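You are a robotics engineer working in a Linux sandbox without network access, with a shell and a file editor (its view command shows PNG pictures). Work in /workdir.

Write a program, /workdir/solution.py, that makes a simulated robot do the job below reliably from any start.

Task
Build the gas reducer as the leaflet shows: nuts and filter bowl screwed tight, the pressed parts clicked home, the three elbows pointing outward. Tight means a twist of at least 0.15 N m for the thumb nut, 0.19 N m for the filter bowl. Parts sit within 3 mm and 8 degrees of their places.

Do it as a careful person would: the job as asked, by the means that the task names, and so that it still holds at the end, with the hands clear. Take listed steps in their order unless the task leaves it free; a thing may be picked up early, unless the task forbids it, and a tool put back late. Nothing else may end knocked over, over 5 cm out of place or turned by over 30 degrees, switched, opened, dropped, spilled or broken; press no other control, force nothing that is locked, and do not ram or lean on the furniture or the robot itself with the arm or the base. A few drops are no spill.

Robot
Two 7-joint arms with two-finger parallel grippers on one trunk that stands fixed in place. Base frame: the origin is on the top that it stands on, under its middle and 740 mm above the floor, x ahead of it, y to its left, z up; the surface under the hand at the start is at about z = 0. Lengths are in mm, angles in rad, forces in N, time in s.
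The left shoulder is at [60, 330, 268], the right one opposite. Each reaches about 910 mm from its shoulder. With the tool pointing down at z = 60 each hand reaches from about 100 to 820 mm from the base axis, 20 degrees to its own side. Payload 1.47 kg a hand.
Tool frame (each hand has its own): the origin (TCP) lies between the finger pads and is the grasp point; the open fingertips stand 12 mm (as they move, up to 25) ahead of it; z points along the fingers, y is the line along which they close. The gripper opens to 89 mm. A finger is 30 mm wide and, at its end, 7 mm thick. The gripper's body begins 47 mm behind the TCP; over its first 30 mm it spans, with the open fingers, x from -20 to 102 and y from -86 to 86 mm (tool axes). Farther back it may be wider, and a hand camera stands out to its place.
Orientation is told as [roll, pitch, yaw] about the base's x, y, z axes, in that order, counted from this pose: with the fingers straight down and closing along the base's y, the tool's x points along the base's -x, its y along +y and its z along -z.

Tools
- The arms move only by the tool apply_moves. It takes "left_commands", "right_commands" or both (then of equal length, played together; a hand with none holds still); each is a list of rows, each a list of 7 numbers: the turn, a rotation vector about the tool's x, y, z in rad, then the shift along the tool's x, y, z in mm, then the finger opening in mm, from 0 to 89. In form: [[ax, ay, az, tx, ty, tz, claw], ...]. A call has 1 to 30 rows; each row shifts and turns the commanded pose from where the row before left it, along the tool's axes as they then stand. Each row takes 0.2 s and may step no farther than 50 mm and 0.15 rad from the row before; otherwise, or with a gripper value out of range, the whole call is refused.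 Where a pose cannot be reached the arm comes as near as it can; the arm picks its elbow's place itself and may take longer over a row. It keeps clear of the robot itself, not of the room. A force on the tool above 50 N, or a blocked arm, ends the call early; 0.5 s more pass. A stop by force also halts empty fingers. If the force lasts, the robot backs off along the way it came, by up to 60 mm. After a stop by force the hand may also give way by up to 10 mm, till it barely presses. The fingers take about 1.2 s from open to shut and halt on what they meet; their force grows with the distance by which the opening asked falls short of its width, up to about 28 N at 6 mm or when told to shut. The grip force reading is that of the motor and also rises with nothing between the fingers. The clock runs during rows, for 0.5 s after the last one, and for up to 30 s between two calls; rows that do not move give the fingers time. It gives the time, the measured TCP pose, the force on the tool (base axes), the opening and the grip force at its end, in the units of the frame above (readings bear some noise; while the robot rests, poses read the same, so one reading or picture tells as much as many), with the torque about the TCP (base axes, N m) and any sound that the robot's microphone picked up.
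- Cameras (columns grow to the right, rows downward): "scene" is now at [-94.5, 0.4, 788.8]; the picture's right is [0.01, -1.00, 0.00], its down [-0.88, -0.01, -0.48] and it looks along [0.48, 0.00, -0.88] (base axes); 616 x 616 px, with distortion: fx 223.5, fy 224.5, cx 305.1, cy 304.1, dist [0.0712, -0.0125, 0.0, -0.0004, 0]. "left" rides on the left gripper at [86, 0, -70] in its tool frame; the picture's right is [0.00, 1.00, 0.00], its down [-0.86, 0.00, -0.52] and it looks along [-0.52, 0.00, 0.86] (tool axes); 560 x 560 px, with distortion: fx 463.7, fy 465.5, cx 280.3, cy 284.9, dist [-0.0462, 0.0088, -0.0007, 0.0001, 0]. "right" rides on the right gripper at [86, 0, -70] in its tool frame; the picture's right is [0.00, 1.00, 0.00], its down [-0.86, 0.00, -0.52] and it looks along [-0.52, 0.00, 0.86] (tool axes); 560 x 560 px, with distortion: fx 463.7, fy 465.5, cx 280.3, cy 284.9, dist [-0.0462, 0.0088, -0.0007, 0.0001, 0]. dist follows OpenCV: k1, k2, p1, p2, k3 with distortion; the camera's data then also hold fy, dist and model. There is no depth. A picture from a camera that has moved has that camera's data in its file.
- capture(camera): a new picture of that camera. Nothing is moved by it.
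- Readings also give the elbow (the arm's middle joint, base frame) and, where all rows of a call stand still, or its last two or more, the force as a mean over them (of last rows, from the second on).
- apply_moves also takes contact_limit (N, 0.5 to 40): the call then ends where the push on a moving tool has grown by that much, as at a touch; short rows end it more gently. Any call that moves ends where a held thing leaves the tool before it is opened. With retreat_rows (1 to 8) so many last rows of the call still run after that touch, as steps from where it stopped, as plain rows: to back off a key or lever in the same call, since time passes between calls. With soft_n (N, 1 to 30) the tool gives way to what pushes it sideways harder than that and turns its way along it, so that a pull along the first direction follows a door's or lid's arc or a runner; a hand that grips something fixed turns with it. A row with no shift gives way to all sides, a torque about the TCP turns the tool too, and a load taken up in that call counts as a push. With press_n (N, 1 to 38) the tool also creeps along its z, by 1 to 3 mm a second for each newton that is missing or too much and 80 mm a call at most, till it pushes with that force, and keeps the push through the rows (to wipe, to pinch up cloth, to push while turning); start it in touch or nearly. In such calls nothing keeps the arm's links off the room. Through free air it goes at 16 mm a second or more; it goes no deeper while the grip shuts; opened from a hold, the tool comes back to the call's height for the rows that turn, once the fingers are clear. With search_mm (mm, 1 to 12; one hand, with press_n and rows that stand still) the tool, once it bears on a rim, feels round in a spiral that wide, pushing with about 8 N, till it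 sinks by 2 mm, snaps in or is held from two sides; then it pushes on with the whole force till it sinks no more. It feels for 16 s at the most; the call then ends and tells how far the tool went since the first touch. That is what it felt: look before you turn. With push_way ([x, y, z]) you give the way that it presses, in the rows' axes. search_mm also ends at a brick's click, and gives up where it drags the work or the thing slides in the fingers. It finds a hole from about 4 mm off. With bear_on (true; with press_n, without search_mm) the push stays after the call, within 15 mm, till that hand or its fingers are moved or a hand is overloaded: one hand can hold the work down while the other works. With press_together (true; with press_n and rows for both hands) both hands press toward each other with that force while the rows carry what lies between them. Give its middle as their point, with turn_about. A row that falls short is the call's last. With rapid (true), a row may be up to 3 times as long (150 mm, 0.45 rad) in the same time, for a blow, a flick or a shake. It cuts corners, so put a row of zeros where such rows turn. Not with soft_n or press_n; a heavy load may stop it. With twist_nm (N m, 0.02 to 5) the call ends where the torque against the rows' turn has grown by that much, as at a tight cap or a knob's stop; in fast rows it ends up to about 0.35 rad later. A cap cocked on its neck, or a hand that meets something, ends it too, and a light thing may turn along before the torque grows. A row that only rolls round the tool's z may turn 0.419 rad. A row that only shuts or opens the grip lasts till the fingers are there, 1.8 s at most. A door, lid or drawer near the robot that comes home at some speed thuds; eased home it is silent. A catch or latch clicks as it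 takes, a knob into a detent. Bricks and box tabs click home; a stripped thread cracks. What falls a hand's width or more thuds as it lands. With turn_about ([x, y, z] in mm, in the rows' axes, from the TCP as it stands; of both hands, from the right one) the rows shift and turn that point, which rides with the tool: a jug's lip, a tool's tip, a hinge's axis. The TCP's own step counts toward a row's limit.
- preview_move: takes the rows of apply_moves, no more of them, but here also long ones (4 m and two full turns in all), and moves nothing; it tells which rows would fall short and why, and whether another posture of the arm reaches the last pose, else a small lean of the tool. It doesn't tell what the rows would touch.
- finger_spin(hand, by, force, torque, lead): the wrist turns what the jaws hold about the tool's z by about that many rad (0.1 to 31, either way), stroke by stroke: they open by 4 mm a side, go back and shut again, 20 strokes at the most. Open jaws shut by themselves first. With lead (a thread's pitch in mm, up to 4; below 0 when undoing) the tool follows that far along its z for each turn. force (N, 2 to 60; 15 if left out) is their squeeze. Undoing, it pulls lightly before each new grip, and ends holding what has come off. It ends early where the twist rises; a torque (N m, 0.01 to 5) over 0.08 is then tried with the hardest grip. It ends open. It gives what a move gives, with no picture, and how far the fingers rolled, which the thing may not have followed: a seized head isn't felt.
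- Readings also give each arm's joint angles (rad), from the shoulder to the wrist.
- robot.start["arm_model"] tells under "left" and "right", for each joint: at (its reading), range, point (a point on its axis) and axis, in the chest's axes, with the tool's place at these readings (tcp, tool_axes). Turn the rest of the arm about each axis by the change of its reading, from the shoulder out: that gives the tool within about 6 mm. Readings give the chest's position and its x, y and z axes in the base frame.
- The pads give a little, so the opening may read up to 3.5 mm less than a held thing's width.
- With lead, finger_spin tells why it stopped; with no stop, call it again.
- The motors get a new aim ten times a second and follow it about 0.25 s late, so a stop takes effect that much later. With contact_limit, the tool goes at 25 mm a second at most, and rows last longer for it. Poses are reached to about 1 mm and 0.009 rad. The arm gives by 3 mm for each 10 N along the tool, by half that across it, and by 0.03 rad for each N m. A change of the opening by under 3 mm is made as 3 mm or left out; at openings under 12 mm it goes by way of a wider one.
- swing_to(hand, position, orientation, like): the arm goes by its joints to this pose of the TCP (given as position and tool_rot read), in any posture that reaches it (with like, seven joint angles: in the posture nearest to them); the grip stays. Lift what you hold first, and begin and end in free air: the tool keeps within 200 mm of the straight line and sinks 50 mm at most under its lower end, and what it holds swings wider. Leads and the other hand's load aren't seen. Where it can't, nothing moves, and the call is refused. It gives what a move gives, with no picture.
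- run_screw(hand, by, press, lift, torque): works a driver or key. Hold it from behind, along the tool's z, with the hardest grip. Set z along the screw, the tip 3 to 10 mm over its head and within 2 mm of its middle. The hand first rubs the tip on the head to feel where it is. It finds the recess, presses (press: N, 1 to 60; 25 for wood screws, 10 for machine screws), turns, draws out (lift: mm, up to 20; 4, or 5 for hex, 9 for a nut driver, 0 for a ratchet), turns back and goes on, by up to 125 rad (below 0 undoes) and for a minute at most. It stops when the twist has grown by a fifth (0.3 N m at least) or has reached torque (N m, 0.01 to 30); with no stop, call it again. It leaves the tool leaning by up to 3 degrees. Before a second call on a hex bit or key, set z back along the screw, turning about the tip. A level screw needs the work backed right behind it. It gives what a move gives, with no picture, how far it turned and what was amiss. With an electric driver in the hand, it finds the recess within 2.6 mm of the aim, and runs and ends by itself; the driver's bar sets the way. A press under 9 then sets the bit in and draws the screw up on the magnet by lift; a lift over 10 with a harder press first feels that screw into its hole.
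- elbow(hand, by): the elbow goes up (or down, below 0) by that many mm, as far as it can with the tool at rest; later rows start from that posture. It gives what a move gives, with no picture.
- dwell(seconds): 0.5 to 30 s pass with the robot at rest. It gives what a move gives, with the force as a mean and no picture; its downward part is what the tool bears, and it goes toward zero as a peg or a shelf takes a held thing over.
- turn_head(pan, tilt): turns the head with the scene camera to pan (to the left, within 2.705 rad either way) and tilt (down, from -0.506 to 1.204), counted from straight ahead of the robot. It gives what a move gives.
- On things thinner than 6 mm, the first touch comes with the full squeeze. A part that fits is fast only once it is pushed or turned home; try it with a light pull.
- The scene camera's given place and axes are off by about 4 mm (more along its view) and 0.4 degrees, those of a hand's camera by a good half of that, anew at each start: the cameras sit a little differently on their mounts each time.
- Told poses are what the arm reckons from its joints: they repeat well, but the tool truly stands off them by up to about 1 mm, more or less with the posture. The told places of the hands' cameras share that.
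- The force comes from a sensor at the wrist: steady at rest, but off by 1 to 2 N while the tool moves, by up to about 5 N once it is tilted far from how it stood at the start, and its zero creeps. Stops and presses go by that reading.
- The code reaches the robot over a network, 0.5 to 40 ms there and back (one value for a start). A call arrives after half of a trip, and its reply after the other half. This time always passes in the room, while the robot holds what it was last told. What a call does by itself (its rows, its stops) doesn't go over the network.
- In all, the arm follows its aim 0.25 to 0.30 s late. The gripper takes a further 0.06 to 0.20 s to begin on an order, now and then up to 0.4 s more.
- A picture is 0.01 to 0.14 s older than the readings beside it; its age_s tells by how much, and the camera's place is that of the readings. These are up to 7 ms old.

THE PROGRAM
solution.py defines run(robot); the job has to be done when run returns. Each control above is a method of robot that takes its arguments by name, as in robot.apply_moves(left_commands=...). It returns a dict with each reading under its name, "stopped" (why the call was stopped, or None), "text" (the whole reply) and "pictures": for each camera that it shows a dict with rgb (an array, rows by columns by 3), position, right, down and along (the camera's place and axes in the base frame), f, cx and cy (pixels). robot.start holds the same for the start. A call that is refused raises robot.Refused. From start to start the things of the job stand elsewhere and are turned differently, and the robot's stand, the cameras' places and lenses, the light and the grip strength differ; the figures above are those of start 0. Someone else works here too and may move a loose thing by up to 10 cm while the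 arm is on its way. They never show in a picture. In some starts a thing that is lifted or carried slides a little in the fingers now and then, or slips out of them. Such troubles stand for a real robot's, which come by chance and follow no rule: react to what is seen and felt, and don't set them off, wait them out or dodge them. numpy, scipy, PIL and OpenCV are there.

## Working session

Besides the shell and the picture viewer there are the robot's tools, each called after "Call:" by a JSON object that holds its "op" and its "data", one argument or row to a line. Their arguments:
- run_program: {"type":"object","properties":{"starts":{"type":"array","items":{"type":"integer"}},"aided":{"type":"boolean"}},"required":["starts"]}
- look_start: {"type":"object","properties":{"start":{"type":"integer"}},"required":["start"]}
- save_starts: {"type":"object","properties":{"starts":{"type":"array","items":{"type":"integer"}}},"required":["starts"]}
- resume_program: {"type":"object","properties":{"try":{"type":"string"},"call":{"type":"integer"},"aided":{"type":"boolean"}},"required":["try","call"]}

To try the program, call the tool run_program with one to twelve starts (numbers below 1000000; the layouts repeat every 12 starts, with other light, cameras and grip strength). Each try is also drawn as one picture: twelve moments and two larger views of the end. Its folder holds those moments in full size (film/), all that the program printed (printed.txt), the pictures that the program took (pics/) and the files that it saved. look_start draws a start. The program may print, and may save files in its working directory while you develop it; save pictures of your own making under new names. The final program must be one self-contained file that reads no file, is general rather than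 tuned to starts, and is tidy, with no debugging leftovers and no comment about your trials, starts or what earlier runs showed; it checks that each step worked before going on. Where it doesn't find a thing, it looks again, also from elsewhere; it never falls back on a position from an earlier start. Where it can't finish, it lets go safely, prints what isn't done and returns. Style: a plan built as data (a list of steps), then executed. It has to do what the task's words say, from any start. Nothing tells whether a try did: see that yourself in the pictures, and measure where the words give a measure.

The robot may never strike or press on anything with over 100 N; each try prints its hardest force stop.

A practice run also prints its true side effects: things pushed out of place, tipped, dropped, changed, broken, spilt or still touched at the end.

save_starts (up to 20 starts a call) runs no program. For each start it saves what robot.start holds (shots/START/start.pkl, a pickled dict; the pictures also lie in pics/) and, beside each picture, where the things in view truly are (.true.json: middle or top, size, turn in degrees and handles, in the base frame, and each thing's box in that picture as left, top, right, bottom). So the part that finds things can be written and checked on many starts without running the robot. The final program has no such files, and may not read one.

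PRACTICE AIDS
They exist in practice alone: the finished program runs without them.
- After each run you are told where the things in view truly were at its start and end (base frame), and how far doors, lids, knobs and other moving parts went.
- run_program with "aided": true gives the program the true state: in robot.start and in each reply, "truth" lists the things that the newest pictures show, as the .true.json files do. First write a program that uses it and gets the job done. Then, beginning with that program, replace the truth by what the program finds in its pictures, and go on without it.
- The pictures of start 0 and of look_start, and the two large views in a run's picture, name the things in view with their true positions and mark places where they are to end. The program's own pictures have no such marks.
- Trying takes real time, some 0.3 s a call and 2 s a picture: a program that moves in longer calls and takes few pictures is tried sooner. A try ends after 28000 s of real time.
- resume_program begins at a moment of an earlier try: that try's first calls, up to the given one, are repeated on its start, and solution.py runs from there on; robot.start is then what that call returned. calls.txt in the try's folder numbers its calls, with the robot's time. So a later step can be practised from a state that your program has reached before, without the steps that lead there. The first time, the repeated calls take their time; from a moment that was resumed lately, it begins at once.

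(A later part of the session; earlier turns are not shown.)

View /workdir/dev/chk150.png

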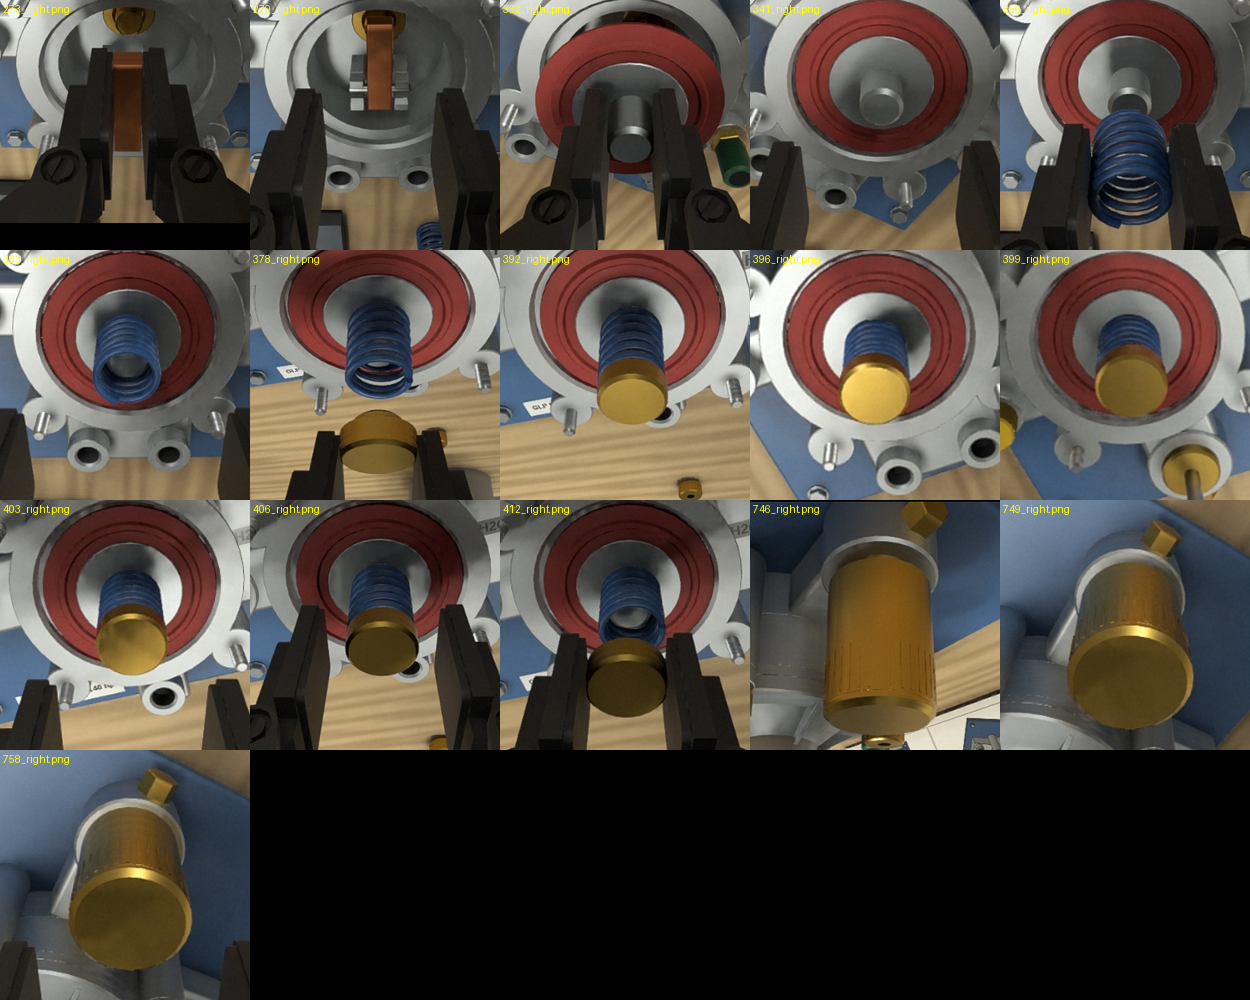

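Call:
{"op": "run_program", "data": {
  "starts": [36012,84025,132038,180051,276064,324077,468090,516103,660116,708129,852142,996155]
}}

```text
start 36012: the program ran to its end; ended at 2776 s after 1116 calls; force stops 0; side effects: none; picture: runs/058_start36012/film.png
truly, at the start (base frame, mm): valve pin middle [209.0, 298.0, 7.0], turned 27.0 degrees; valve lever middle [279.0, 156.0, 4.0], turned 0.0 degrees; diaphragm middle [293.0, 343.0, 11.0], turned -23.0 degrees; main spring middle [122.0, 28.0, 15.0], turned 141.0 degrees; spring seat middle [405.0, 202.0, 7.0], turned 21.0 degrees; reducer cover middle [482.0, 302.0, 27.0], turned 124.0 degrees; filter element middle [466.0, -62.0, 13.0], turned -42.0 degrees; ring magnet middle [277.0, 230.0, 5.0], turned -80.0 degrees; thumb nut middle [482.0, -165.0, 7.0], turned -111.0 degrees; thumb nut middle [194.0, -399.0, 7.0], turned 75.0 degrees; thumb nut middle [147.0, -79.0, 7.0], turned -150.0 degrees; thumb nut middle [363.0, -329.0, 7.0], turned 129.0 degrees; adjuster cap middle [427.0, -161.0, 7.0], turned -120.0 degrees; filter bowl middle [202.0, 18.0, 19.0], turned 166.0 degrees; water elbow middle [475.0, -340.0, 9.0], turned 113.0 degrees; water elbow middle [378.0, -392.0, 9.0], turned 137.0 degrees
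truly, at the end (base frame, mm): reducer cover middle [345.0, 0.0, 86.0], turned 90.0 degrees; thumb nut middle [384.0, 39.0, 73.0], turned -116.0 degrees; thumb nut middle [384.0, -39.0, 73.0], turned 147.0 degrees; thumb nut middle [306.0, -39.0, 73.0], turned -164.0 degrees; thumb nut middle [306.0, 39.0, 73.0], turned 114.0 degrees; adjuster cap middle [345.0, 0.0, 111.0], turned -120.0 degrees; filter bowl middle [345.0, 88.0, 57.0], turned 91.0 degrees; water elbow middle [366.0, -90.0, 49.0], turned -94.0 degrees; water elbow middle [323.0, -90.0, 49.0], turned -88.0 degrees; gas elbow middle [263.0, 0.0, 49.0], turned -91.0 degrees; temperature sensor middle [417.0, -17.0, 50.0], turned -124.0 degrees; inlet bung middle [417.0, 19.0, 45.0], turned -77.0 degrees
thumb nut: the thumb nut slipped out of the fingers
thumb nut: the thumb nut slipped out of the fingers
thumb nut: the thumb nut slipped out of the fingers
gas elbow: the part could not be brought to its place
gas elbow: the gas elbow slipped out of the fingers
The gas reducer is built.

start 84025: the program ran to its end; ended at 2048 s after 796 calls; force stops 0; side effects: none; picture: runs/058_start84025/film.png
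truly, at the start (base frame, mm): valve pin middle [366.0, 371.0, 7.0], turned -64.0 degrees; valve lever middle [242.0, 648.0, 4.0], turned 41.0 degrees; diaphragm middle [392.0, 482.0, 11.0], turned 158.0 degrees; main spring middle [348.0, 571.0, 15.0], turned 10.0 degrees; spring seat middle [472.0, 268.0, 7.0], turned -164.0 degrees; reducer cover middle [257.0, 421.0, 27.0], turned -173.0 degrees; filter element middle [467.0, 200.0, 13.0], turned -158.0 degrees; ring magnet middle [469.0, 312.0, 5.0], turned -173.0 degrees; thumb nut middle [462.0, 43.0, 7.0], turned -22.0 degrees; thumb nut middle [478.0, -144.0, 7.0], turned -14.0 degrees; thumb nut middle [368.0, -21.0, 7.0], turned -154.0 degrees; adjuster cap middle [347.0, -214.0, 7.0], turned -1.0 degrees; filter bowl middle [445.0, 382.0, 19.0], turned 83.0 degrees; water elbow middle [153.0, 38.0, 9.0], turned 75.0 degrees; water elbow middle [359.0, -173.0, 9.0], turned -71.0 degrees; gas elbow middle [174.0, -197.0, 8.0], turned -6.0 degrees
truly, at the end (base frame, mm): reducer cover middle [345.0, 200.0, 86.0], turned 180.0 degrees; thumb nut middle [306.0, 239.0, 73.0], turned 154.0 degrees; thumb nut middle [384.0, 239.0, 73.0], turned -30.0 degrees; thumb nut middle [384.0, 161.0, 73.0], turned -20.0 degrees; thumb nut middle [306.0, 161.0, 73.0], turned 166.0 degrees; adjuster cap middle [345.0, 200.0, 111.0], turned -1.0 degrees; filter bowl middle [345.0, 288.0, 57.0], turned 17.0 degrees; water elbow middle [367.0, 110.0, 49.0], turned -90.0 degrees; water elbow middle [323.0, 110.0, 49.0], turned -88.0 degrees; gas elbow middle [263.0, 200.0, 49.0], turned -93.0 degrees; temperature sensor middle [417.0, 183.0, 50.0], turned -134.0 degrees; inlet bung middle [417.0, 219.0, 44.0], turned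 78.0 degrees
The gas reducer is built.

start 132038: the program ran to its end; ended at 2276 s after 869 calls; force stops 1, the hardest at 94 N; side effects: none; picture: runs/058_start132038/film.png
truly, at the start (base frame, mm): valve pin middle [371.0, 149.0, 7.0], turned -117.0 degrees; valve lever middle [233.0, 196.0, 4.0], turned 89.0 degrees; diaphragm middle [113.0, 215.0, 11.0], turned 148.0 degrees; main spring middle [262.0, 451.0, 15.0], turned -22.0 degrees; spring seat middle [402.0, 219.0, 7.0], turned 108.0 degrees; reducer cover middle [286.0, 334.0, 27.0], turned -92.0 degrees; filter element middle [210.0, 132.0, 13.0], turned -57.0 degrees; ring magnet middle [197.0, 32.0, 5.0], turned 129.0 degrees; thumb nut middle [127.0, 45.0, 7.0], turned 8.0 degrees; thumb nut middle [188.0, -105.0, 7.0], turned -28.0 degrees; thumb nut middle [469.0, -87.0, 7.0], turned 152.0 degrees; thumb nut middle [106.0, -61.0, 7.0], turned 163.0 degrees; adjuster cap middle [460.0, 181.0, 7.0], turned 158.0 degrees; filter bowl middle [520.0, 277.0, 19.0], turned 161.0 degrees; water elbow middle [486.0, -331.0, 9.0], turned -69.0 degrees; water elbow middle [437.0, -148.0, 9.0], turned -151.0 degrees
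truly, at the end (base frame, mm): reducer cover middle [345.0, 0.0, 86.0], turned -90.0 degrees; thumb nut middle [306.0, 39.0, 73.0], turned -8.0 degrees; thumb nut middle [306.0, -39.0, 73.0], turned -50.0 degrees; thumb nut middle [384.0, 39.0, 73.0], turned 149.0 degrees; thumb nut middle [384.0, -39.0, 73.0], turned 142.0 degrees; adjuster cap middle [345.0, 0.0, 111.0], turned 158.0 degrees; filter bowl middle [345.0, 88.0, 57.0], turned 13.0 degrees; water elbow middle [323.0, -90.0, 49.0], turned -89.0 degrees; water elbow middle [367.0, -90.0, 49.0], turned -90.0 degrees; gas elbow middle [263.0, 0.0, 49.0], turned -90.0 degrees; temperature sensor middle [417.0, -17.0, 50.0], turned -141.0 degrees; inlet bung middle [417.0, 19.0, 45.0], turned -74.0 degrees
diaphragm: the diaphragm is no longer where it was
water elbow: the water elbow turned under the fingers
The gas reducer is built.

start 180051: the program ran to its end; ended at 2104 s after 779 calls; force stops 0; side effects: none; picture: runs/058_start180051/film.png
truly, at the start (base frame, mm): valve pin middle [387.0, 286.0, 7.0], turned -27.0 degrees; valve lever middle [175.0, 300.0, 4.0], turned 175.0 degrees; diaphragm middle [220.0, 470.0, 11.0], turned 126.0 degrees; main spring middle [466.0, 154.0, 15.0], turned 151.0 degrees; spring seat middle [337.0, 313.0, 7.0], turned -76.0 degrees; reducer cover middle [358.0, 522.0, 27.0], turned -62.0 degrees; filter element middle [368.0, 387.0, 13.0], turned 39.0 degrees; ring magnet middle [435.0, 313.0, 5.0], turned -144.0 degrees; thumb nut middle [363.0, -229.0, 7.0], turned -166.0 degrees; thumb nut middle [368.0, -79.0, 7.0], turned 166.0 degrees; thumb nut middle [347.0, -312.0, 7.0], turned 166.0 degrees; thumb nut middle [372.0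, -130.0, 7.0], turned -100.0 degrees; adjuster cap middle [477.0, 51.0, 7.0], turned 84.0 degrees; filter bowl middle [472.0, 421.0, 19.0], turned 179.0 degrees; water elbow middle [147.0, -139.0, 9.0], turned -121.0 degrees; water elbow middle [439.0, -77.0, 9.0], turned -119.0 degrees
truly, at the end (base frame, mm): reducer cover middle [345.0, 100.0, 86.0], turned -90.0 degrees; thumb nut middle [306.0, 139.0, 73.0], turned 176.0 degrees; thumb nut middle [384.0, 139.0, 73.0], turned 166.0 degrees; thumb nut middle [384.0, 61.0, 73.0], turned 97.0 degrees; thumb nut middle [306.0, 61.0, 73.0], turned -123.0 degrees; adjuster cap middle [345.0, 100.0, 111.0], turned 83.0 degrees; filter bowl middle [345.0, 188.0, 57.0], turned 91.0 degrees; water elbow middle [323.0, 10.0, 49.0], turned -89.0 degrees; water elbow middle [367.0, 10.0, 49.0], turned -89.0 degrees; gas elbow middle [263.0, 100.0, 49.0], turned -88.0 degrees; temperature sensor middle [417.0, 83.0, 50.0], turned -150.0 degrees; inlet bung middle [416.0, 119.0, 45.0], turned -24.0 degrees
inlet bung: the inlet bung is no longer where it was
The gas reducer is built.

start 276064: the program ran to its end; ended at 2183 s after 811 calls; force stops 0; side effects: none; picture: runs/058_start276064/film.png
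truly, at the start (base frame, mm): valve lever middle [262.0, 381.0, 4.0], turned 83.0 degrees; diaphragm middle [254.0, 494.0, 11.0], turned 110.0 degrees; main spring middle [195.0, 83.0, 15.0], turned 133.0 degrees; spring seat middle [164.0, 558.0, 7.0], turned 165.0 degrees; reducer cover middle [340.0, 652.0, 27.0], turned 143.0 degrees; ring magnet middle [437.0, 438.0, 5.0], turned -14.0 degrees; thumb nut middle [373.0, -151.0, 7.0], turned 161.0 degrees; thumb nut middle [191.0, -210.0, 7.0], turned 102.0 degrees; thumb nut middle [370.0, 32.0, 7.0], turned -48.0 degrees; thumb nut middle [457.0, 120.0, 7.0], turned 31.0 degrees; adjuster cap middle [442.0, -43.0, 7.0], turned -32.0 degrees; filter bowl middle [370.0, 413.0, 19.0], turned -35.0 degrees; water elbow middle [181.0, -27.0, 9.0], turned 83.0 degrees; water elbow middle [229.0, 168.0, 9.0], turned -84.0 degrees; gas elbow middle [165.0, 216.0, 8.0], turned 9.0 degrees; temperature sensor middle [530.0, -134.0, 8.0], turned -130.0 degrees
truly, at the end (base frame, mm): reducer cover middle [345.0, 200.0, 86.0], turned 90.0 degrees; thumb nut middle [306.0, 239.0, 73.0], turned 145.0 degrees; thumb nut middle [384.0, 161.0, 73.0], turned 85.0 degrees; thumb nut middle [306.0, 161.0, 73.0], turned -69.0 degrees; thumb nut middle [384.0, 239.0, 73.0], turned 112.0 degrees; adjuster cap middle [345.0, 200.0, 111.0], turned -14.0 degrees; filter bowl middle [345.0, 288.0, 57.0], turned 13.0 degrees; water elbow middle [323.0, 110.0, 49.0], turned -89.0 degrees; water elbow middle [367.0, 110.0, 49.0], turned -92.0 degrees; gas elbow middle [263.0, 200.0, 49.0], turned -89.0 degrees; temperature sensor middle [417.0, 183.0, 50.0], turned -144.0 degrees; inlet bung middle [417.0, 219.0, 44.0], turned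 101.0 degrees
thumb nut: the thumb nut is no longer where it was
The gas reducer is built.

start 324077: the program ran to its end; ended at 2242 s after 829 calls; force stops 0; side effects: none; picture: runs/058_start324077/film.png
truly, at the start (base frame, mm): valve pin middle [381.0, 525.0, 7.0], turned -158.0 degrees; valve lever middle [145.0, 153.0, 4.0], turned 97.0 degrees; diaphragm middle [225.0, 335.0, 11.0], turned -92.0 degrees; main spring middle [227.0, 487.0, 15.0], turned -41.0 degrees; reducer cover middle [356.0, 420.0, 27.0], turned 167.0 degrees; filter element middle [413.0, 290.0, 13.0], turned -147.0 degrees; ring magnet middle [294.0, 280.0, 5.0], turned -150.0 degrees; thumb nut middle [513.0, -201.0, 7.0], turned 16.0 degrees; thumb nut middle [185.0, 72.0, 7.0], turned -101.0 degrees; thumb nut middle [435.0, -71.0, 7.0], turned -61.0 degrees; thumb nut middle [357.0, -295.0, 7.0], turned 59.0 degrees; adjuster cap middle [145.0, -164.0, 7.0], turned -155.0 degrees; filter bowl middle [475.0, 426.0, 19.0], turned -13.0 degrees; water elbow middle [136.0, -42.0, 9.0], turned -56.0 degrees; water elbow middle [439.0, -185.0, 9.0], turned 108.0 degrees; gas elbow middle [367.0, -199.0, 8.0], turned 159.0 degrees
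truly, at the end (base frame, mm): reducer cover middle [345.0, 101.0, 86.0], turned 180.0 degrees; thumb nut middle [306.0, 139.0, 73.0], turned 7.0 degrees; thumb nut middle [384.0, 139.0, 73.0], turned -127.0 degrees; thumb nut middle [306.0, 61.0, 73.0], turned -80.0 degrees; thumb nut middle [384.0, 61.0, 73.0], turned 40.0 degrees; adjuster cap middle [345.0, 101.0, 111.0], turned -156.0 degrees; filter bowl middle [345.0, 188.0, 57.0], turned -14.0 degrees; water elbow middle [323.0, 10.0, 49.0], turned -90.0 degrees; water elbow middle [367.0, 10.0, 49.0], turned -88.0 degrees; gas elbow middle [263.0, 100.0, 49.0], turned -87.0 degrees; temperature sensor middle [417.0, 83.0, 50.0], turned -166.0 degrees; inlet bung middle [417.0, 119.0, 44.0], turned -63.0 degrees
diaphragm: the diaphragm is no longer where it was
The gas reducer is built.

start 468090: the program ran to its end; ended at 2240 s after 849 calls; force stops 0; side effects: none; picture: runs/058_start468090/film.png
truly, at the start (base frame, mm): valve pin middle [345.0, 267.0, 7.0], turned 179.0 degrees; valve lever middle [97.0, 220.0, 4.0], turned -69.0 degrees; diaphragm middle [142.0, 127.0, 11.0], turned 129.0 degrees; main spring middle [386.0, -187.0, 15.0], turned 12.0 degrees; spring seat middle [33.0, 189.0, 7.0], turned -140.0 degrees; reducer cover middle [328.0, 413.0, 27.0], turned -25.0 degrees; filter element middle [357.0, 218.0, 13.0], turned 23.0 degrees; ring magnet middle [522.0, 264.0, 5.0], turned -71.0 degrees; thumb nut middle [428.0, -229.0, 7.0], turned -84.0 degrees; thumb nut middle [521.0, -306.0, 7.0], turned 123.0 degrees; thumb nut middle [418.0, -286.0, 7.0], turned -175.0 degrees; thumb nut middle [134.0, -1.0, 7.0], turned -20.0 degrees; adjuster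 cap middle [519.0, -362.0, 7.0], turned -65.0 degrees; filter bowl middle [475.0, 117.0, 19.0], turned 113.0 degrees; water elbow middle [385.0, -364.0, 9.0], turned 23.0 degrees; water elbow middle [351.0, -292.0, 9.0], turned -139.0 degrees
truly, at the end (base frame, mm): reducer cover middle [346.0, 0.0, 86.0], turned -90.0 degrees; filter element middle [346.0, 88.0, 51.0], turned 21.0 degrees; thumb nut middle [306.0, -39.0, 73.0], turned -106.0 degrees; thumb nut middle [384.0, -39.0, 73.0], turned 112.0 degrees; thumb nut middle [306.0, 39.0, 73.0], turned 170.0 degrees; thumb nut middle [384.0, 39.0, 73.0], turned -30.0 degrees; adjuster cap middle [346.0, 0.0, 111.0], turned -66.0 degrees; filter bowl middle [345.0, 88.0, 57.0], turned 131.0 degrees; water elbow middle [323.0, -90.0, 49.0], turned -88.0 degrees; water elbow middle [367.0, -90.0, 49.0], turned -90.0 degrees; gas elbow middle [263.0, 0.0, 49.0], turned -92.0 degrees; temperature sensor middle [417.0, -17.0, 50.0], turned -159.0 degrees; inlet bung middle [417.0, 19.0, 45.0], turned 61.0 degrees
inlet bung: the inlet bung sits askew in the fingers
The gas reducer is built.

start 516103: the program ran to its end; ended at 2000 s after 749 calls; force stops 0; side effects: none; picture: runs/058_start516103/film.png
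truly, at the start (base frame, mm): valve pin middle [376.0, 339.0, 7.0], turned 37.0 degrees; valve lever middle [355.0, 282.0, 4.0], turned 11.0 degrees; diaphragm middle [293.0, 415.0, 11.0], turned 30.0 degrees; main spring middle [424.0, 549.0, 15.0], turned 50.0 degrees; spring seat middle [427.0, 310.0, 7.0], turned 3.0 degrees; reducer cover middle [545.0, 422.0, 27.0], turned -178.0 degrees; filter element middle [200.0, 89.0, 13.0], turned 81.0 degrees; ring magnet middle [152.0, 301.0, 5.0], turned -90.0 degrees; thumb nut middle [401.0, -268.0, 7.0], turned -23.0 degrees; thumb nut middle [481.0, 32.0, 7.0], turned 161.0 degrees; thumb nut middle [387.0, -109.0, 7.0], turned -127.0 degrees; thumb nut middle [372.0, -372.0, 7.0], turned -156.0 degrees; adjuster cap middle [260.0, -280.0, 7.0], turned -161.0 degrees; filter bowl middle [218.0, 234.0, 19.0], turned 52.0 degrees; water elbow middle [426.0, -165.0, 9.0], turned 50.0 degrees; water elbow middle [521.0, -208.0, 9.0], turned 51.0 degrees
truly, at the end (base frame, mm): reducer cover middle [346.0, 99.0, 86.0], turned 180.0 degrees; thumb nut middle [306.0, 139.0, 73.0], turned -22.0 degrees; thumb nut middle [384.0, 139.0, 73.0], turned 149.0 degrees; thumb nut middle [306.0, 61.0, 73.0], turned -139.0 degrees; thumb nut middle [384.0, 61.0, 73.0], turned -170.0 degrees; adjuster cap middle [346.0, 99.0, 111.0], turned -162.0 degrees; filter bowl middle [345.0, 188.0, 57.0], turned 0.0 degrees; water elbow middle [367.0, 10.0, 49.0], turned -88.0 degrees; water elbow middle [323.0, 10.0, 49.0], turned -89.0 degrees; gas elbow middle [263.0, 100.0, 49.0], turned -90.0 degrees; temperature sensor middle [417.0, 83.0, 50.0], turned -159.0 degrees; inlet bung middle [417.0, 119.0, 44.0], turned 78.0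 degrees
The gas reducer is built.

start 660116: the program ran to its end; ended at 2121 s after 792 calls; force stops 0; side effects: none; picture: runs/058_start660116/film.png
truly, at the start (base frame, mm): valve pin middle [480.0, 212.0, 7.0], turned 0.0 degrees; valve lever middle [177.0, 362.0, 4.0], turned -131.0 degrees; diaphragm middle [217.0, 479.0, 11.0], turned -118.0 degrees; main spring middle [217.0, 628.0, 15.0], turned -164.0 degrees; spring seat middle [358.0, 420.0, 7.0], turned 88.0 degrees; reducer cover middle [418.0, 520.0, 27.0], turned -80.0 degrees; filter element middle [463.0, 291.0, 13.0], turned -76.0 degrees; ring magnet middle [399.0, 367.0, 5.0], turned -12.0 degrees; thumb nut middle [63.0, 164.0, 7.0], turned -51.0 degrees; thumb nut middle [361.0, -123.0, 7.0], turned -69.0 degrees; thumb nut middle [375.0, -78.0, 7.0], turned -91.0 degrees; thumb nut middle [360.0, 11.0, 7.0], turned 91.0 degrees; adjuster cap middle [408.0, -155.0, 7.0], turned 20.0 degrees; filter bowl middle [556.0, 485.0, 19.0], turned -88.0 degrees; water elbow middle [141.0, -77.0, 9.0], turned 87.0 degrees; water elbow middle [182.0, 198.0, 9.0], turned 174.0 degrees
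truly, at the end (base frame, mm): reducer cover middle [345.0, 200.0, 86.0], turned -90.0 degrees; thumb nut middle [306.0, 161.0, 73.0], turned -34.0 degrees; thumb nut middle [384.0, 161.0, 73.0], turned -65.0 degrees; thumb nut middle [306.0, 239.0, 73.0], turned -107.0 degrees; thumb nut middle [384.0, 239.0, 73.0], turned 82.0 degrees; adjuster cap middle [345.0, 200.0, 111.0], turned 20.0 degrees; filter bowl middle [345.0, 288.0, 57.0], turned -10.0 degrees; water elbow middle [323.0, 110.0, 49.0], turned -88.0 degrees; water elbow middle [367.0, 110.0, 49.0], turned -90.0 degrees; gas elbow middle [263.0, 200.0, 49.0], turned -90.0 degrees; temperature sensor middle [417.0, 183.0, 50.0], turned -154.0 degrees; inlet bung middle [417.0, 219.0, 44.0], turned -75.0 degrees
thumb nut: the thumb nut slipped out of the fingers over its place
The gas reducer is built.

start 708129: the program ran to its end; ended at 2153 s after 845 calls; force stops 0; side effects: none; picture: runs/058_start708129/film.png
truly, at the start (base frame, mm): valve pin middle [344.0, 345.0, 7.0], turned 179.0 degrees; valve lever middle [387.0, 261.0, 4.0], turned -89.0 degrees; main spring middle [147.0, 108.0, 15.0], turned 16.0 degrees; spring seat middle [191.0, 257.0, 7.0], turned 176.0 degrees; reducer cover middle [450.0, 483.0, 27.0], turned 87.0 degrees; filter element middle [269.0, 301.0, 13.0], turned -74.0 degrees; ring magnet middle [211.0, 157.0, 5.0], turned 125.0 degrees; thumb nut middle [475.0, 98.0, 7.0], turned 177.0 degrees; thumb nut middle [511.0, -314.0, 7.0], turned -95.0 degrees; thumb nut middle [360.0, -109.0, 7.0], turned -96.0 degrees; thumb nut middle [28.0, -134.0, 7.0], turned 58.0 degrees; adjuster cap middle [149.0, 6.0, 7.0], turned 122.0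 degrees; filter bowl middle [471.0, -2.0, 19.0], turned 146.0 degrees; water elbow middle [453.0, -87.0, 9.0], turned 10.0 degrees; water elbow middle [327.0, -24.0, 12.0], turned 80.0 degrees; gas elbow middle [193.0, -317.0, 8.0], turned 25.0 degrees
truly, at the end (base frame, mm): reducer cover middle [346.0, 100.0, 86.0], turned 90.0 degrees; thumb nut middle [384.0, 139.0, 73.0], turned 172.0 degrees; thumb nut middle [384.0, 61.0, 73.0], turned -130.0 degrees; thumb nut middle [306.0, 61.0, 73.0], turned -104.0 degrees; thumb nut middle [306.0, 139.0, 73.0], turned 127.0 degrees; adjuster cap middle [346.0, 100.0, 111.0], turned 153.0 degrees; filter bowl middle [345.0, 188.0, 57.0], turned -8.0 degrees; water elbow middle [323.0, 10.0, 49.0], turned -89.0 degrees; water elbow middle [367.0, 10.0, 49.0], turned -91.0 degrees; gas elbow middle [263.0, 100.0, 49.0], turned -92.0 degrees; temperature sensor middle [417.0, 83.0, 50.0], turned -150.0 degrees; inlet bung middle [417.0, 119.0, 44.0], turned -144.0 degrees
The gas reducer is built.

start 852142: the program ran to its end; ended at 2195 s after 853 calls; force stops 0; side effects: none; picture: runs/058_start852142/film.png
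truly, at the start (base frame, mm): valve pin middle [294.0, 261.0, 7.0], turned -162.0 degrees; valve lever middle [236.0, 369.0, 4.0], turned -12.0 degrees; diaphragm middle [137.0, -4.0, 11.0], turned 91.0 degrees; main spring middle [467.0, -47.0, 15.0], turned 76.0 degrees; spring seat middle [397.0, 267.0, 7.0], turned 27.0 degrees; reducer cover middle [149.0, 137.0, 27.0], turned -139.0 degrees; filter element middle [369.0, 130.0, 13.0], turned 31.0 degrees; ring magnet middle [349.0, 244.0, 5.0], turned -78.0 degrees; thumb nut middle [197.0, -120.0, 7.0], turned 34.0 degrees; thumb nut middle [442.0, -248.0, 7.0], turned 167.0 degrees; thumb nut middle [420.0, -313.0, 7.0], turned -122.0 degrees; thumb nut middle [146.0, -194.0, 7.0], turned -107.0 degrees; adjuster cap middle [234.0, -465.0, 7.0], turned 46.0 degrees; filter bowl middle [533.0, 179.0, 19.0], turned 126.0 degrees; water elbow middle [206.0, -400.0, 9.0], turned -173.0 degrees; water elbow middle [356.0, -537.0, 9.0], turned -90.0 degrees
truly, at the end (base frame, mm): reducer cover middle [345.0, -51.0, 86.0], turned -90.0 degrees; thumb nut middle [384.0, -11.0, 73.0], turned 28.0 degrees; thumb nut middle [306.0, -11.0, 73.0], turned 160.0 degrees; thumb nut middle [384.0, -89.0, 73.0], turned -136.0 degrees; thumb nut middle [306.0, -89.0, 73.0], turned -120.0 degrees; adjuster cap middle [345.0, -51.0, 111.0], turned 75.0 degrees; filter bowl middle [345.0, 38.0, 57.0], turned -23.0 degrees; water elbow middle [367.0, -140.0, 49.0], turned -89.0 degrees; water elbow middle [323.0, -140.0, 49.0], turned -90.0 degrees; gas elbow middle [263.0, -50.0, 49.0], turned -91.0 degrees; temperature sensor middle [417.0, -67.0, 50.0], turned -114.0 degrees; inlet bung middle [417.0, -31.0, 44.0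], turned -71.0 degrees
The gas reducer is built.

start 996155: the program ran to its end; ended at 2115 s after 801 calls; force stops 0; side effects: none; picture: runs/058_start996155/film.png
truly, at the start (base frame, mm): valve pin middle [499.0, 345.0, 7.0], turned 5.0 degrees; valve lever middle [263.0, 364.0, 4.0], turned -142.0 degrees; diaphragm middle [133.0, 195.0, 11.0], turned -33.0 degrees; main spring middle [395.0, 504.0, 15.0], turned -141.0 degrees; spring seat middle [489.0, 172.0, 7.0], turned -6.0 degrees; reducer cover middle [374.0, 364.0, 27.0], turned -93.0 degrees; filter element middle [239.0, 25.0, 13.0], turned 7.0 degrees; thumb nut middle [417.0, -344.0, 7.0], turned 42.0 degrees; thumb nut middle [453.0, 117.0, 7.0], turned 104.0 degrees; thumb nut middle [106.0, -123.0, 7.0], turned 74.0 degrees; thumb nut middle [169.0, -84.0, 7.0], turned -8.0 degrees; adjuster cap middle [155.0, 55.0, 7.0], turned -20.0 degrees; filter bowl middle [333.0, 271.0, 19.0], turned 14.0 degrees; water elbow middle [200.0, -364.0, 9.0], turned -130.0 degrees; water elbow middle [401.0, -154.0, 9.0], turned 120.0 degrees; gas elbow middle [81.0, -53.0, 8.0], turned 64.0 degrees
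truly, at the end (base frame, mm): reducer cover middle [345.0, 100.0, 86.0], turned -90.0 degrees; thumb nut middle [384.0, 61.0, 73.0], turned -49.0 degrees; thumb nut middle [384.0, 139.0, 73.0], turned 97.0 degrees; thumb nut middle [306.0, 139.0, 73.0], turned 18.0 degrees; thumb nut middle [306.0, 61.0, 73.0], turned -26.0 degrees; adjuster cap middle [345.0, 100.0, 111.0], turned -20.0 degrees; filter bowl middle [345.0, 188.0, 57.0], turned 8.0 degrees; water elbow middle [323.0, 10.0, 49.0], turned -89.0 degrees; water elbow middle [367.0, 10.0, 49.0], turned -90.0 degrees; gas elbow middle [263.0, 100.0, 49.0], turned -91.0 degrees; temperature sensor middle [417.0, 83.0, 50.0], turned -160.0 degrees; inlet bung middle [417.0, 119.0, 44.0], turned 2.0 degrees
inlet bung: the inlet bung is no longer where it was
The gas reducer is built.
```

```bash
cd /workdir && cmp solution.py dev/solution_run57.py && ls runs/058_start132038; cat runs/058_start132038/printed.txt; awk '{print $4,$5,$6,$7,$8,$9,$10}' runs/058_start132038/calls.txt | sort | uniq -c; grep -n -v -E "s (apply_moves|preview_move|capture|swing_to|finger_spin|dwell|elbow|turn_head)$" runs/058_start132038/calls.txt | head -50
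```

```text
calls.txt
film
film.png
pics
printed.txt
solution.py
diaphragm: the diaphragm is no longer where it was
water elbow: the water elbow turned under the fingers
The gas reducer is built.
    498 apply_moves      
    190 capture      
     18 finger_spin      
    157 preview_move      
      6 swing_to      
```

```bash
cd /workdir && ls dev/src; cat dev/build.sh; grep -n "^class Arm" solution.py; sed -n "$(grep -n '^class Arm' solution.py | cut -d: -f1),+260p" solution.py
```

```text
00_head.py
10_geometry.py
15_shapes.py
20_view.py
30_models.py
35_scan.py
40_motion.py
45_plan.py
50_bench.py
60_job.py
70_build.py
#!/bin/bash
# build.sh [experiment.py]: development build with the logging harness
cd /workdir; cat dev/src/*.py $1 dev/harness.py > solution.py; python3 -m py_compile solution.py
1220:class Arm:
class Arm:
    def __init__(self, robot, side):
        self.robot, self.side = robot, side
        start = robot.start
        chest = Pose(start["chest position"], np.array(start["chest axes"]).T)
        self.chain = Chain(start["arm_model"][side], chest)
        self.sign = float(np.sign(self.chain.foot[1]))
        self.mount = Mount()
        self.load = None  # the part in the fingers, with its pose in the tool frame
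        self.clicks = 0
        self.trail = []  # the last way travelled
        self.note(start)
        self.unloaded = self.force  # the force reading before the last touch
        self.claw = min(89.0, self.width)

    def note(self, reply):
        def read(name):
            return np.array(reply[f"{self.side}_{name}"], float)
        self.pose = Pose(read("position"), Rotation.from_euler("xyz", read("tool_rot")).as_matrix() @ DOWN)
        self.q, self.force, self.width = read("joint angles"), read("wrist_force"), float(read("grip_width"))
        self.aim = self.pose  # the commanded pose, from which rows count
        heard, stopped = reply["text"].partition("heard:")[2].partition("\n")[0], reply.get("stopped") or ""
        self.clicks += "snap" in heard or "click" in heard
        self.overloaded = "passed its limit" in stopped
        if "left the tool" in stopped:
            self.load = None
        return reply

    def rows(self, poses):
        steps = [a.inv @ b for a, b in zip([self.aim] + poses, poses)]
        return [[*map(float, rotvec(step.R)), *map(float, step.p), float(self.claw)] for step in steps]

    def send(self, rows, **options):
        for i in range(0, len(rows), 30):
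            aim, batch = self.aim, rows[i:i + 30]
            for row in batch:
                aim = aim @ Pose(row[3:6], turn(row[:3]))
            reply = self.note(self.robot.apply_moves(**{f"{self.side}_commands": batch}, **options))
            if reply["stopped"] or "out of reach" in reply["text"]:
                break
            if np.any([row[:6] for row in batch[-2:]]):
                self.aim = aim
        return reply

    def still(self, count):
        return [[0.0] * 6 + [float(self.claw)]] * count

    def line(self, goal, step=45.0, rest=0, **options):
        return self.send(self.rows(straight(self.aim, goal, step)) + self.still(rest), **options)

    def rise(self, by, rest=0):
        return self.line(self.aim.raised(by), step=15, rest=rest)

    def feel(self, goal):
        """Creeps toward the goal and tells whether a touch stopped it."""
        self.unloaded = self.force
        return bool(self.line(goal, step=1.2, contact_limit=3)["stopped"])

    def push(self, force):
        """Presses down. The arm gives outward under load, so the push is aimed a little toward its foot."""
        way = unit(0.3 * unit((self.chain.foot - self.pose.p) * (1, 1, 0)) - EZ)
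        return self.send(self.still(8), press_n=force, push_way=(way @ self.pose.R).tolist())

    def relax(self):
        """Gives way till the tool bears no more than it did before the touch."""
        for _ in range(6):
            if norm(self.force - self.unloaded) > 1.6 and not self.overloaded:
                self.line(self.aim.shifted((self.force - self.unloaded) * (0.2, 0.2, 0.36)), rest=3)

    def grip(self, opening):
        self.claw = float(np.clip(opening, 0, 89))
        return self.send(self.still(3))

    def look(self):
        picture = self.robot.capture(camera=self.side)["pictures"][self.side]
        return View(picture, self.mount, self.pose, self.width)

    def links(self, with_hand=True):
        """The arm as a row of (shape, pose) pairs."""
        joints = np.vstack([self.chain.forward(self.q)[1][[1, 2, 3, 5, 6]], self.pose((0, 0, -60))])
        joints = joints if with_hand else joints[:3]
        points = np.r_[joints, spread(joints[:-1], joints[1:], 60)[0]]
        return [(ARM_FOOT, Pose(self.chain.foot))] + [(ARM_LINK, Pose(point)) for point in points]

    def outline(self):
        balls = np.vstack([hand_balls(opening) for opening in {round(self.width), round(max(self.width, self.claw))}])
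        return np.r_[balls, placed(self.load.kind.shape.balls, self.load.pose)] if self.load else balls

    def permits(self, *legs):
        """Asks the robot whether it would keep clear of itself on these legs of a path."""
        legs = [leg for leg in legs if leg]
        stride = sum(map(len, legs)) // (30 - len(legs)) + 1
        poses = [pose for leg in legs for pose in leg[::-stride][::-1]]
        try:
            reply = self.robot.preview_move(**{f"{self.side}_commands": self.rows(poses)})
        except self.robot.Refused:
            return False
        return "fall short" not in reply["text"]

    def routes(self, goal, things, then=(), start=None, outline=None):
        """Clear ways to the goal, each with its straight sequel through the poses in then and the last joints."""
        pose, q = start or (self.aim, self.q)
        outline = self.outline() if outline is None else outline
        ends, things = placed(outline, pose, goal), [*things, self.chain.neighbour]
        room, height = clearance(ends, things, 16) - 1.5, min(lowest(ends) - 2, TRAVEL_HEIGHT)
        onward, crowding = through([goal, *then]), self.chain.crowding([pose, goal]) + 4
        roll = self.chain.polar(goal)[5] - self.chain.polar(pose)[5]
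        for laps in (0, -np.sign(roll)):
            for path in self.chain.arcs(pose, goal, laps):
                if (self.chain.crowding(path) > crowding).any():
                    continue
                swept = placed(outline, *through([pose] + path, step=14))
                if lowest(swept) < height or clearance(swept, things, room + 0.1) < room:
                    continue
                track = self.chain.follow(q, path + onward)
                if track and self.chain.keeps_clear(track[::-2], things):
                    yield path, onward, track[-1]
                elif laps:
                    break

    def route(self, goal, things, then=(), tries=12):
        ways = itertools.islice(self.routes(goal, things, then), tries)
        return next((path for path, onward, _ in ways if self.permits(path, onward)), None)

    def travel(self, path, rest=2):
        self.trail = [self.aim] + path
        reply = self.send(self.rows(path) + self.still(rest))
        if reply["stopped"]:
            raise Trouble(f"the {self.side} arm was stopped: {reply['stopped']}")
        if norm(self.pose.p - path[-1].p) > 12 or norm(rotvec(self.pose.R.T @ path[-1].R)) > 0.08:
            raise Trouble(f"the {self.side} arm fell short")

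    def way_back(self, things):
        """The end of the last way travelled, backward, as far as it is clear."""
        if not self.trail:
            return []
        here = int(np.argmin([norm(pose.p - self.aim.p) + 200 * norm(pose.R - self.aim.R) for pose in self.trail]))
        lift, outline = max(0.0, self.aim.p[2] - self.trail[here].p[2]), self.outline()
        path, self.trail = through([self.aim] + [pose.raised(lift) for pose in self.trail[here::-1][:10]]), []
        return list(itertools.takewhile(lambda pose: clearance(placed(outline, pose), things) > 10
                                        and lowest(placed(outline, pose)) > TRAVEL_HEIGHT - 10, path))

    def way_out(self, things):
        """A short straight way toward the open room ahead of the arm."""
        ahead, outline = unit(vec(400, 0.6 * self.chain.foot[1], 350) - self.aim.p), self.outline()
        room = clearance(placed(outline, self.aim), things, 10) - 1
        for way in (ahead, unit(ahead + EZ), EX, EZ):
            path = straight(self.aim, self.aim.shifted(90 * way), 15)
            if clearance(placed(outline, *path), things, 10) > room and self.permits(path):
                return path
        return []

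    @property
    def drift(self):
        """How far the joints have strayed from the posture with the elbow up and the wrist bent down."""
        like = self.chain.upright(self.pose)
        return 0.0 if like is None else np.abs(like - self.q)[:3].max() + 2 * (self.q[5] < -0.3)

    def swing(self, goal):
        """Goes by its joints to the goal and into that posture, if the robot finds a way."""
        angles = Rotation.from_matrix(goal.R @ DOWN).as_euler("xyz")
        with suppress(self.robot.Refused):
            self.note(self.robot.swing_to(hand=self.side, position=goal.p.tolist(), orientation=angles.tolist(),
                                          like=self.chain.upright(goal).tolist()))


# ---------------------------------------------------------------- the plan

@dataclass(eq=False)
class Step:
    """A part, its place on the body and what is done to it once it is set in. Heights are those of its underside."""
    kind: Kind
    place: tuple
    mouth: float  # where it first meets its guide on the way down
    seat: float  # where it is home
    proud: float = 0.0  # how far above its seat it stands when it is only set in
    snug: bool = False  # whether it has to be pushed even so far
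    leeway: float = 1.3  # how much too high it may be felt without a search for the way in
    bare: str = ""  # a colour that shows only while it is missing, where its place alone has much the same edges
    then: tuple = ()
    yaw: float = 0.0
    pitch: float = 0.0
    torque: float = 0.0

    def at(self, height, yaw=0.0):
        return flat_pose(*self.place, height, self.yaw + yaw)

    def admits(self, pose):
        """Whether a part in this pose is set in as it should be."""
        off, folds = pose.p - self.at(self.seat).p, 0 if "point" in self.then else self.kind.folds
        twist = abs(wrap(pose.yaw - self.yaw, 2 * np.pi / folds)) * self.kind.shape.radius if folds else 0
        return (norm(off[:2]) < 2.5 and -3 < off[2] < self.proud + 2.8 + 2 * self.snug and twist < 3
                and pose.axis[2] > np.cos(0.12))


ATTEMPTS = 8  # at each step
PLAIN = 0.48  # the share of its edges that has to show for a part to count as there
TORQUE_MARGIN = 1.5
UPRIGHT_ONLY = (PIN, COVER, NUT, CAP)  # set in with the fingers straight down
IN_PORT = dict(mouth=PORT_TOP, seat=PORT_TOP - 9, proud=1.5)

PLAN = [
    Step(BUNG, INLET_PORT, **IN_PORT, snug=True, then=("press",)),
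    Step(SENSOR, SENSOR_PORT, **IN_PORT, then=("press",)),
    Step(PIN, VALVE_SEAT, mouth=35.7, seat=30.1, bare="grey"),
    Step(LEVER, FORKS, mouth=52.2, seat=45.4, yaw=np.pi / 2),
    Step(DIAPHRAGM, (0, 0), mouth=RIM_TOP, seat=53.75),
    Step(SPRING, (0, 0), mouth=75.75, seat=57.75),
    Step(SPRING_SEAT, (0, 0), mouth=87.45, seat=82.45),
    Step(COVER, (0, 0), mouth=72.0, seat=59.2),
    *(Step(NUT, stud, mouth=72.0, seat=65.5, proud=5.8, leeway=-3, then=("screw",), pitch=1.0, torque=0.15)
      for stud in STUDS),
    Step(CAP, (0, 0), mouth=112.2, seat=103.1, proud=1.7, then=("press",)),
    Step(ELEMENT, FILTER_POST, mouth=75.5, seat=37.8),
    Step(MAGNET, FILTER_POST, mouth=75.5, seat=63.8),
    Step(BOWL, FILTER_POST, mouth=37.8, seat=32.0, proud=4.3, leeway=4, then=("screw",), pitch=1.5, torque=0.19),
    Step(GAS_ELBOW, GAS_PORT, **IN_PORT, then=("point", "press", "point"), yaw=np.pi),
    *(Step(WATER_ELBOW, port, **IN_PORT, then=("point", "press", "point"), yaw=-np.pi / 2) for port in WATER_PORTS),
]


# ---------------------------------------------------------------- looking round

class Bench:
    """Both arms, and what their cameras have found on the table."""

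    def __init__(self, robot):
        self.robot = robot
        self.arms = [Arm(robot, side) for side in ("left", "right")]
        self.busy = list(self.arms)
        self.trunk = [(HEAD_POLE, Pose())] + [(FOOT_ZONE, Pose(arm.chain.foot)) for arm in self.arms]
        self.outline = None
        self.fixtures = {}
        self.loose = []
        self.laid_out = []  # the loose parts as they were first found
        self.built = {}  # step: the pose of its part on the body
        self.tried = []  # the (arm, tool pose) pairs already used for the step in work
        self.upset = set()  # the kinds of which a part may have fallen or been knocked over
        self.blocked = []  # where the part in the hand could not be set down

    @property
    def body(self):
        return self.fixtures[BODY]

    def assembly(self, without=None):
        return [(step.kind.shape, self.body @ pose) for step, pose in self.built.items() if step is not without]

    def things(self, without=None):
        return [*self.trunk, *self.fixtures.items(), *self.assembly(without),
                *(part.thing for part in self.loose if part is not without)]

    def withdraw(self, arm):
        """Lifts the hand, and what it holds, till there is room round it."""
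        outline, things = arm.outline(), self.things()
        for rise in range(0, 121, 10):
            balls = placed(outline, arm.aim.raised(rise))
            if lowest(balls) > TRAVEL_HEIGHT - 3 and clearance(balls, things) > 8:
                break
        if rise:
            arm.rise(rise, rest=2)
```

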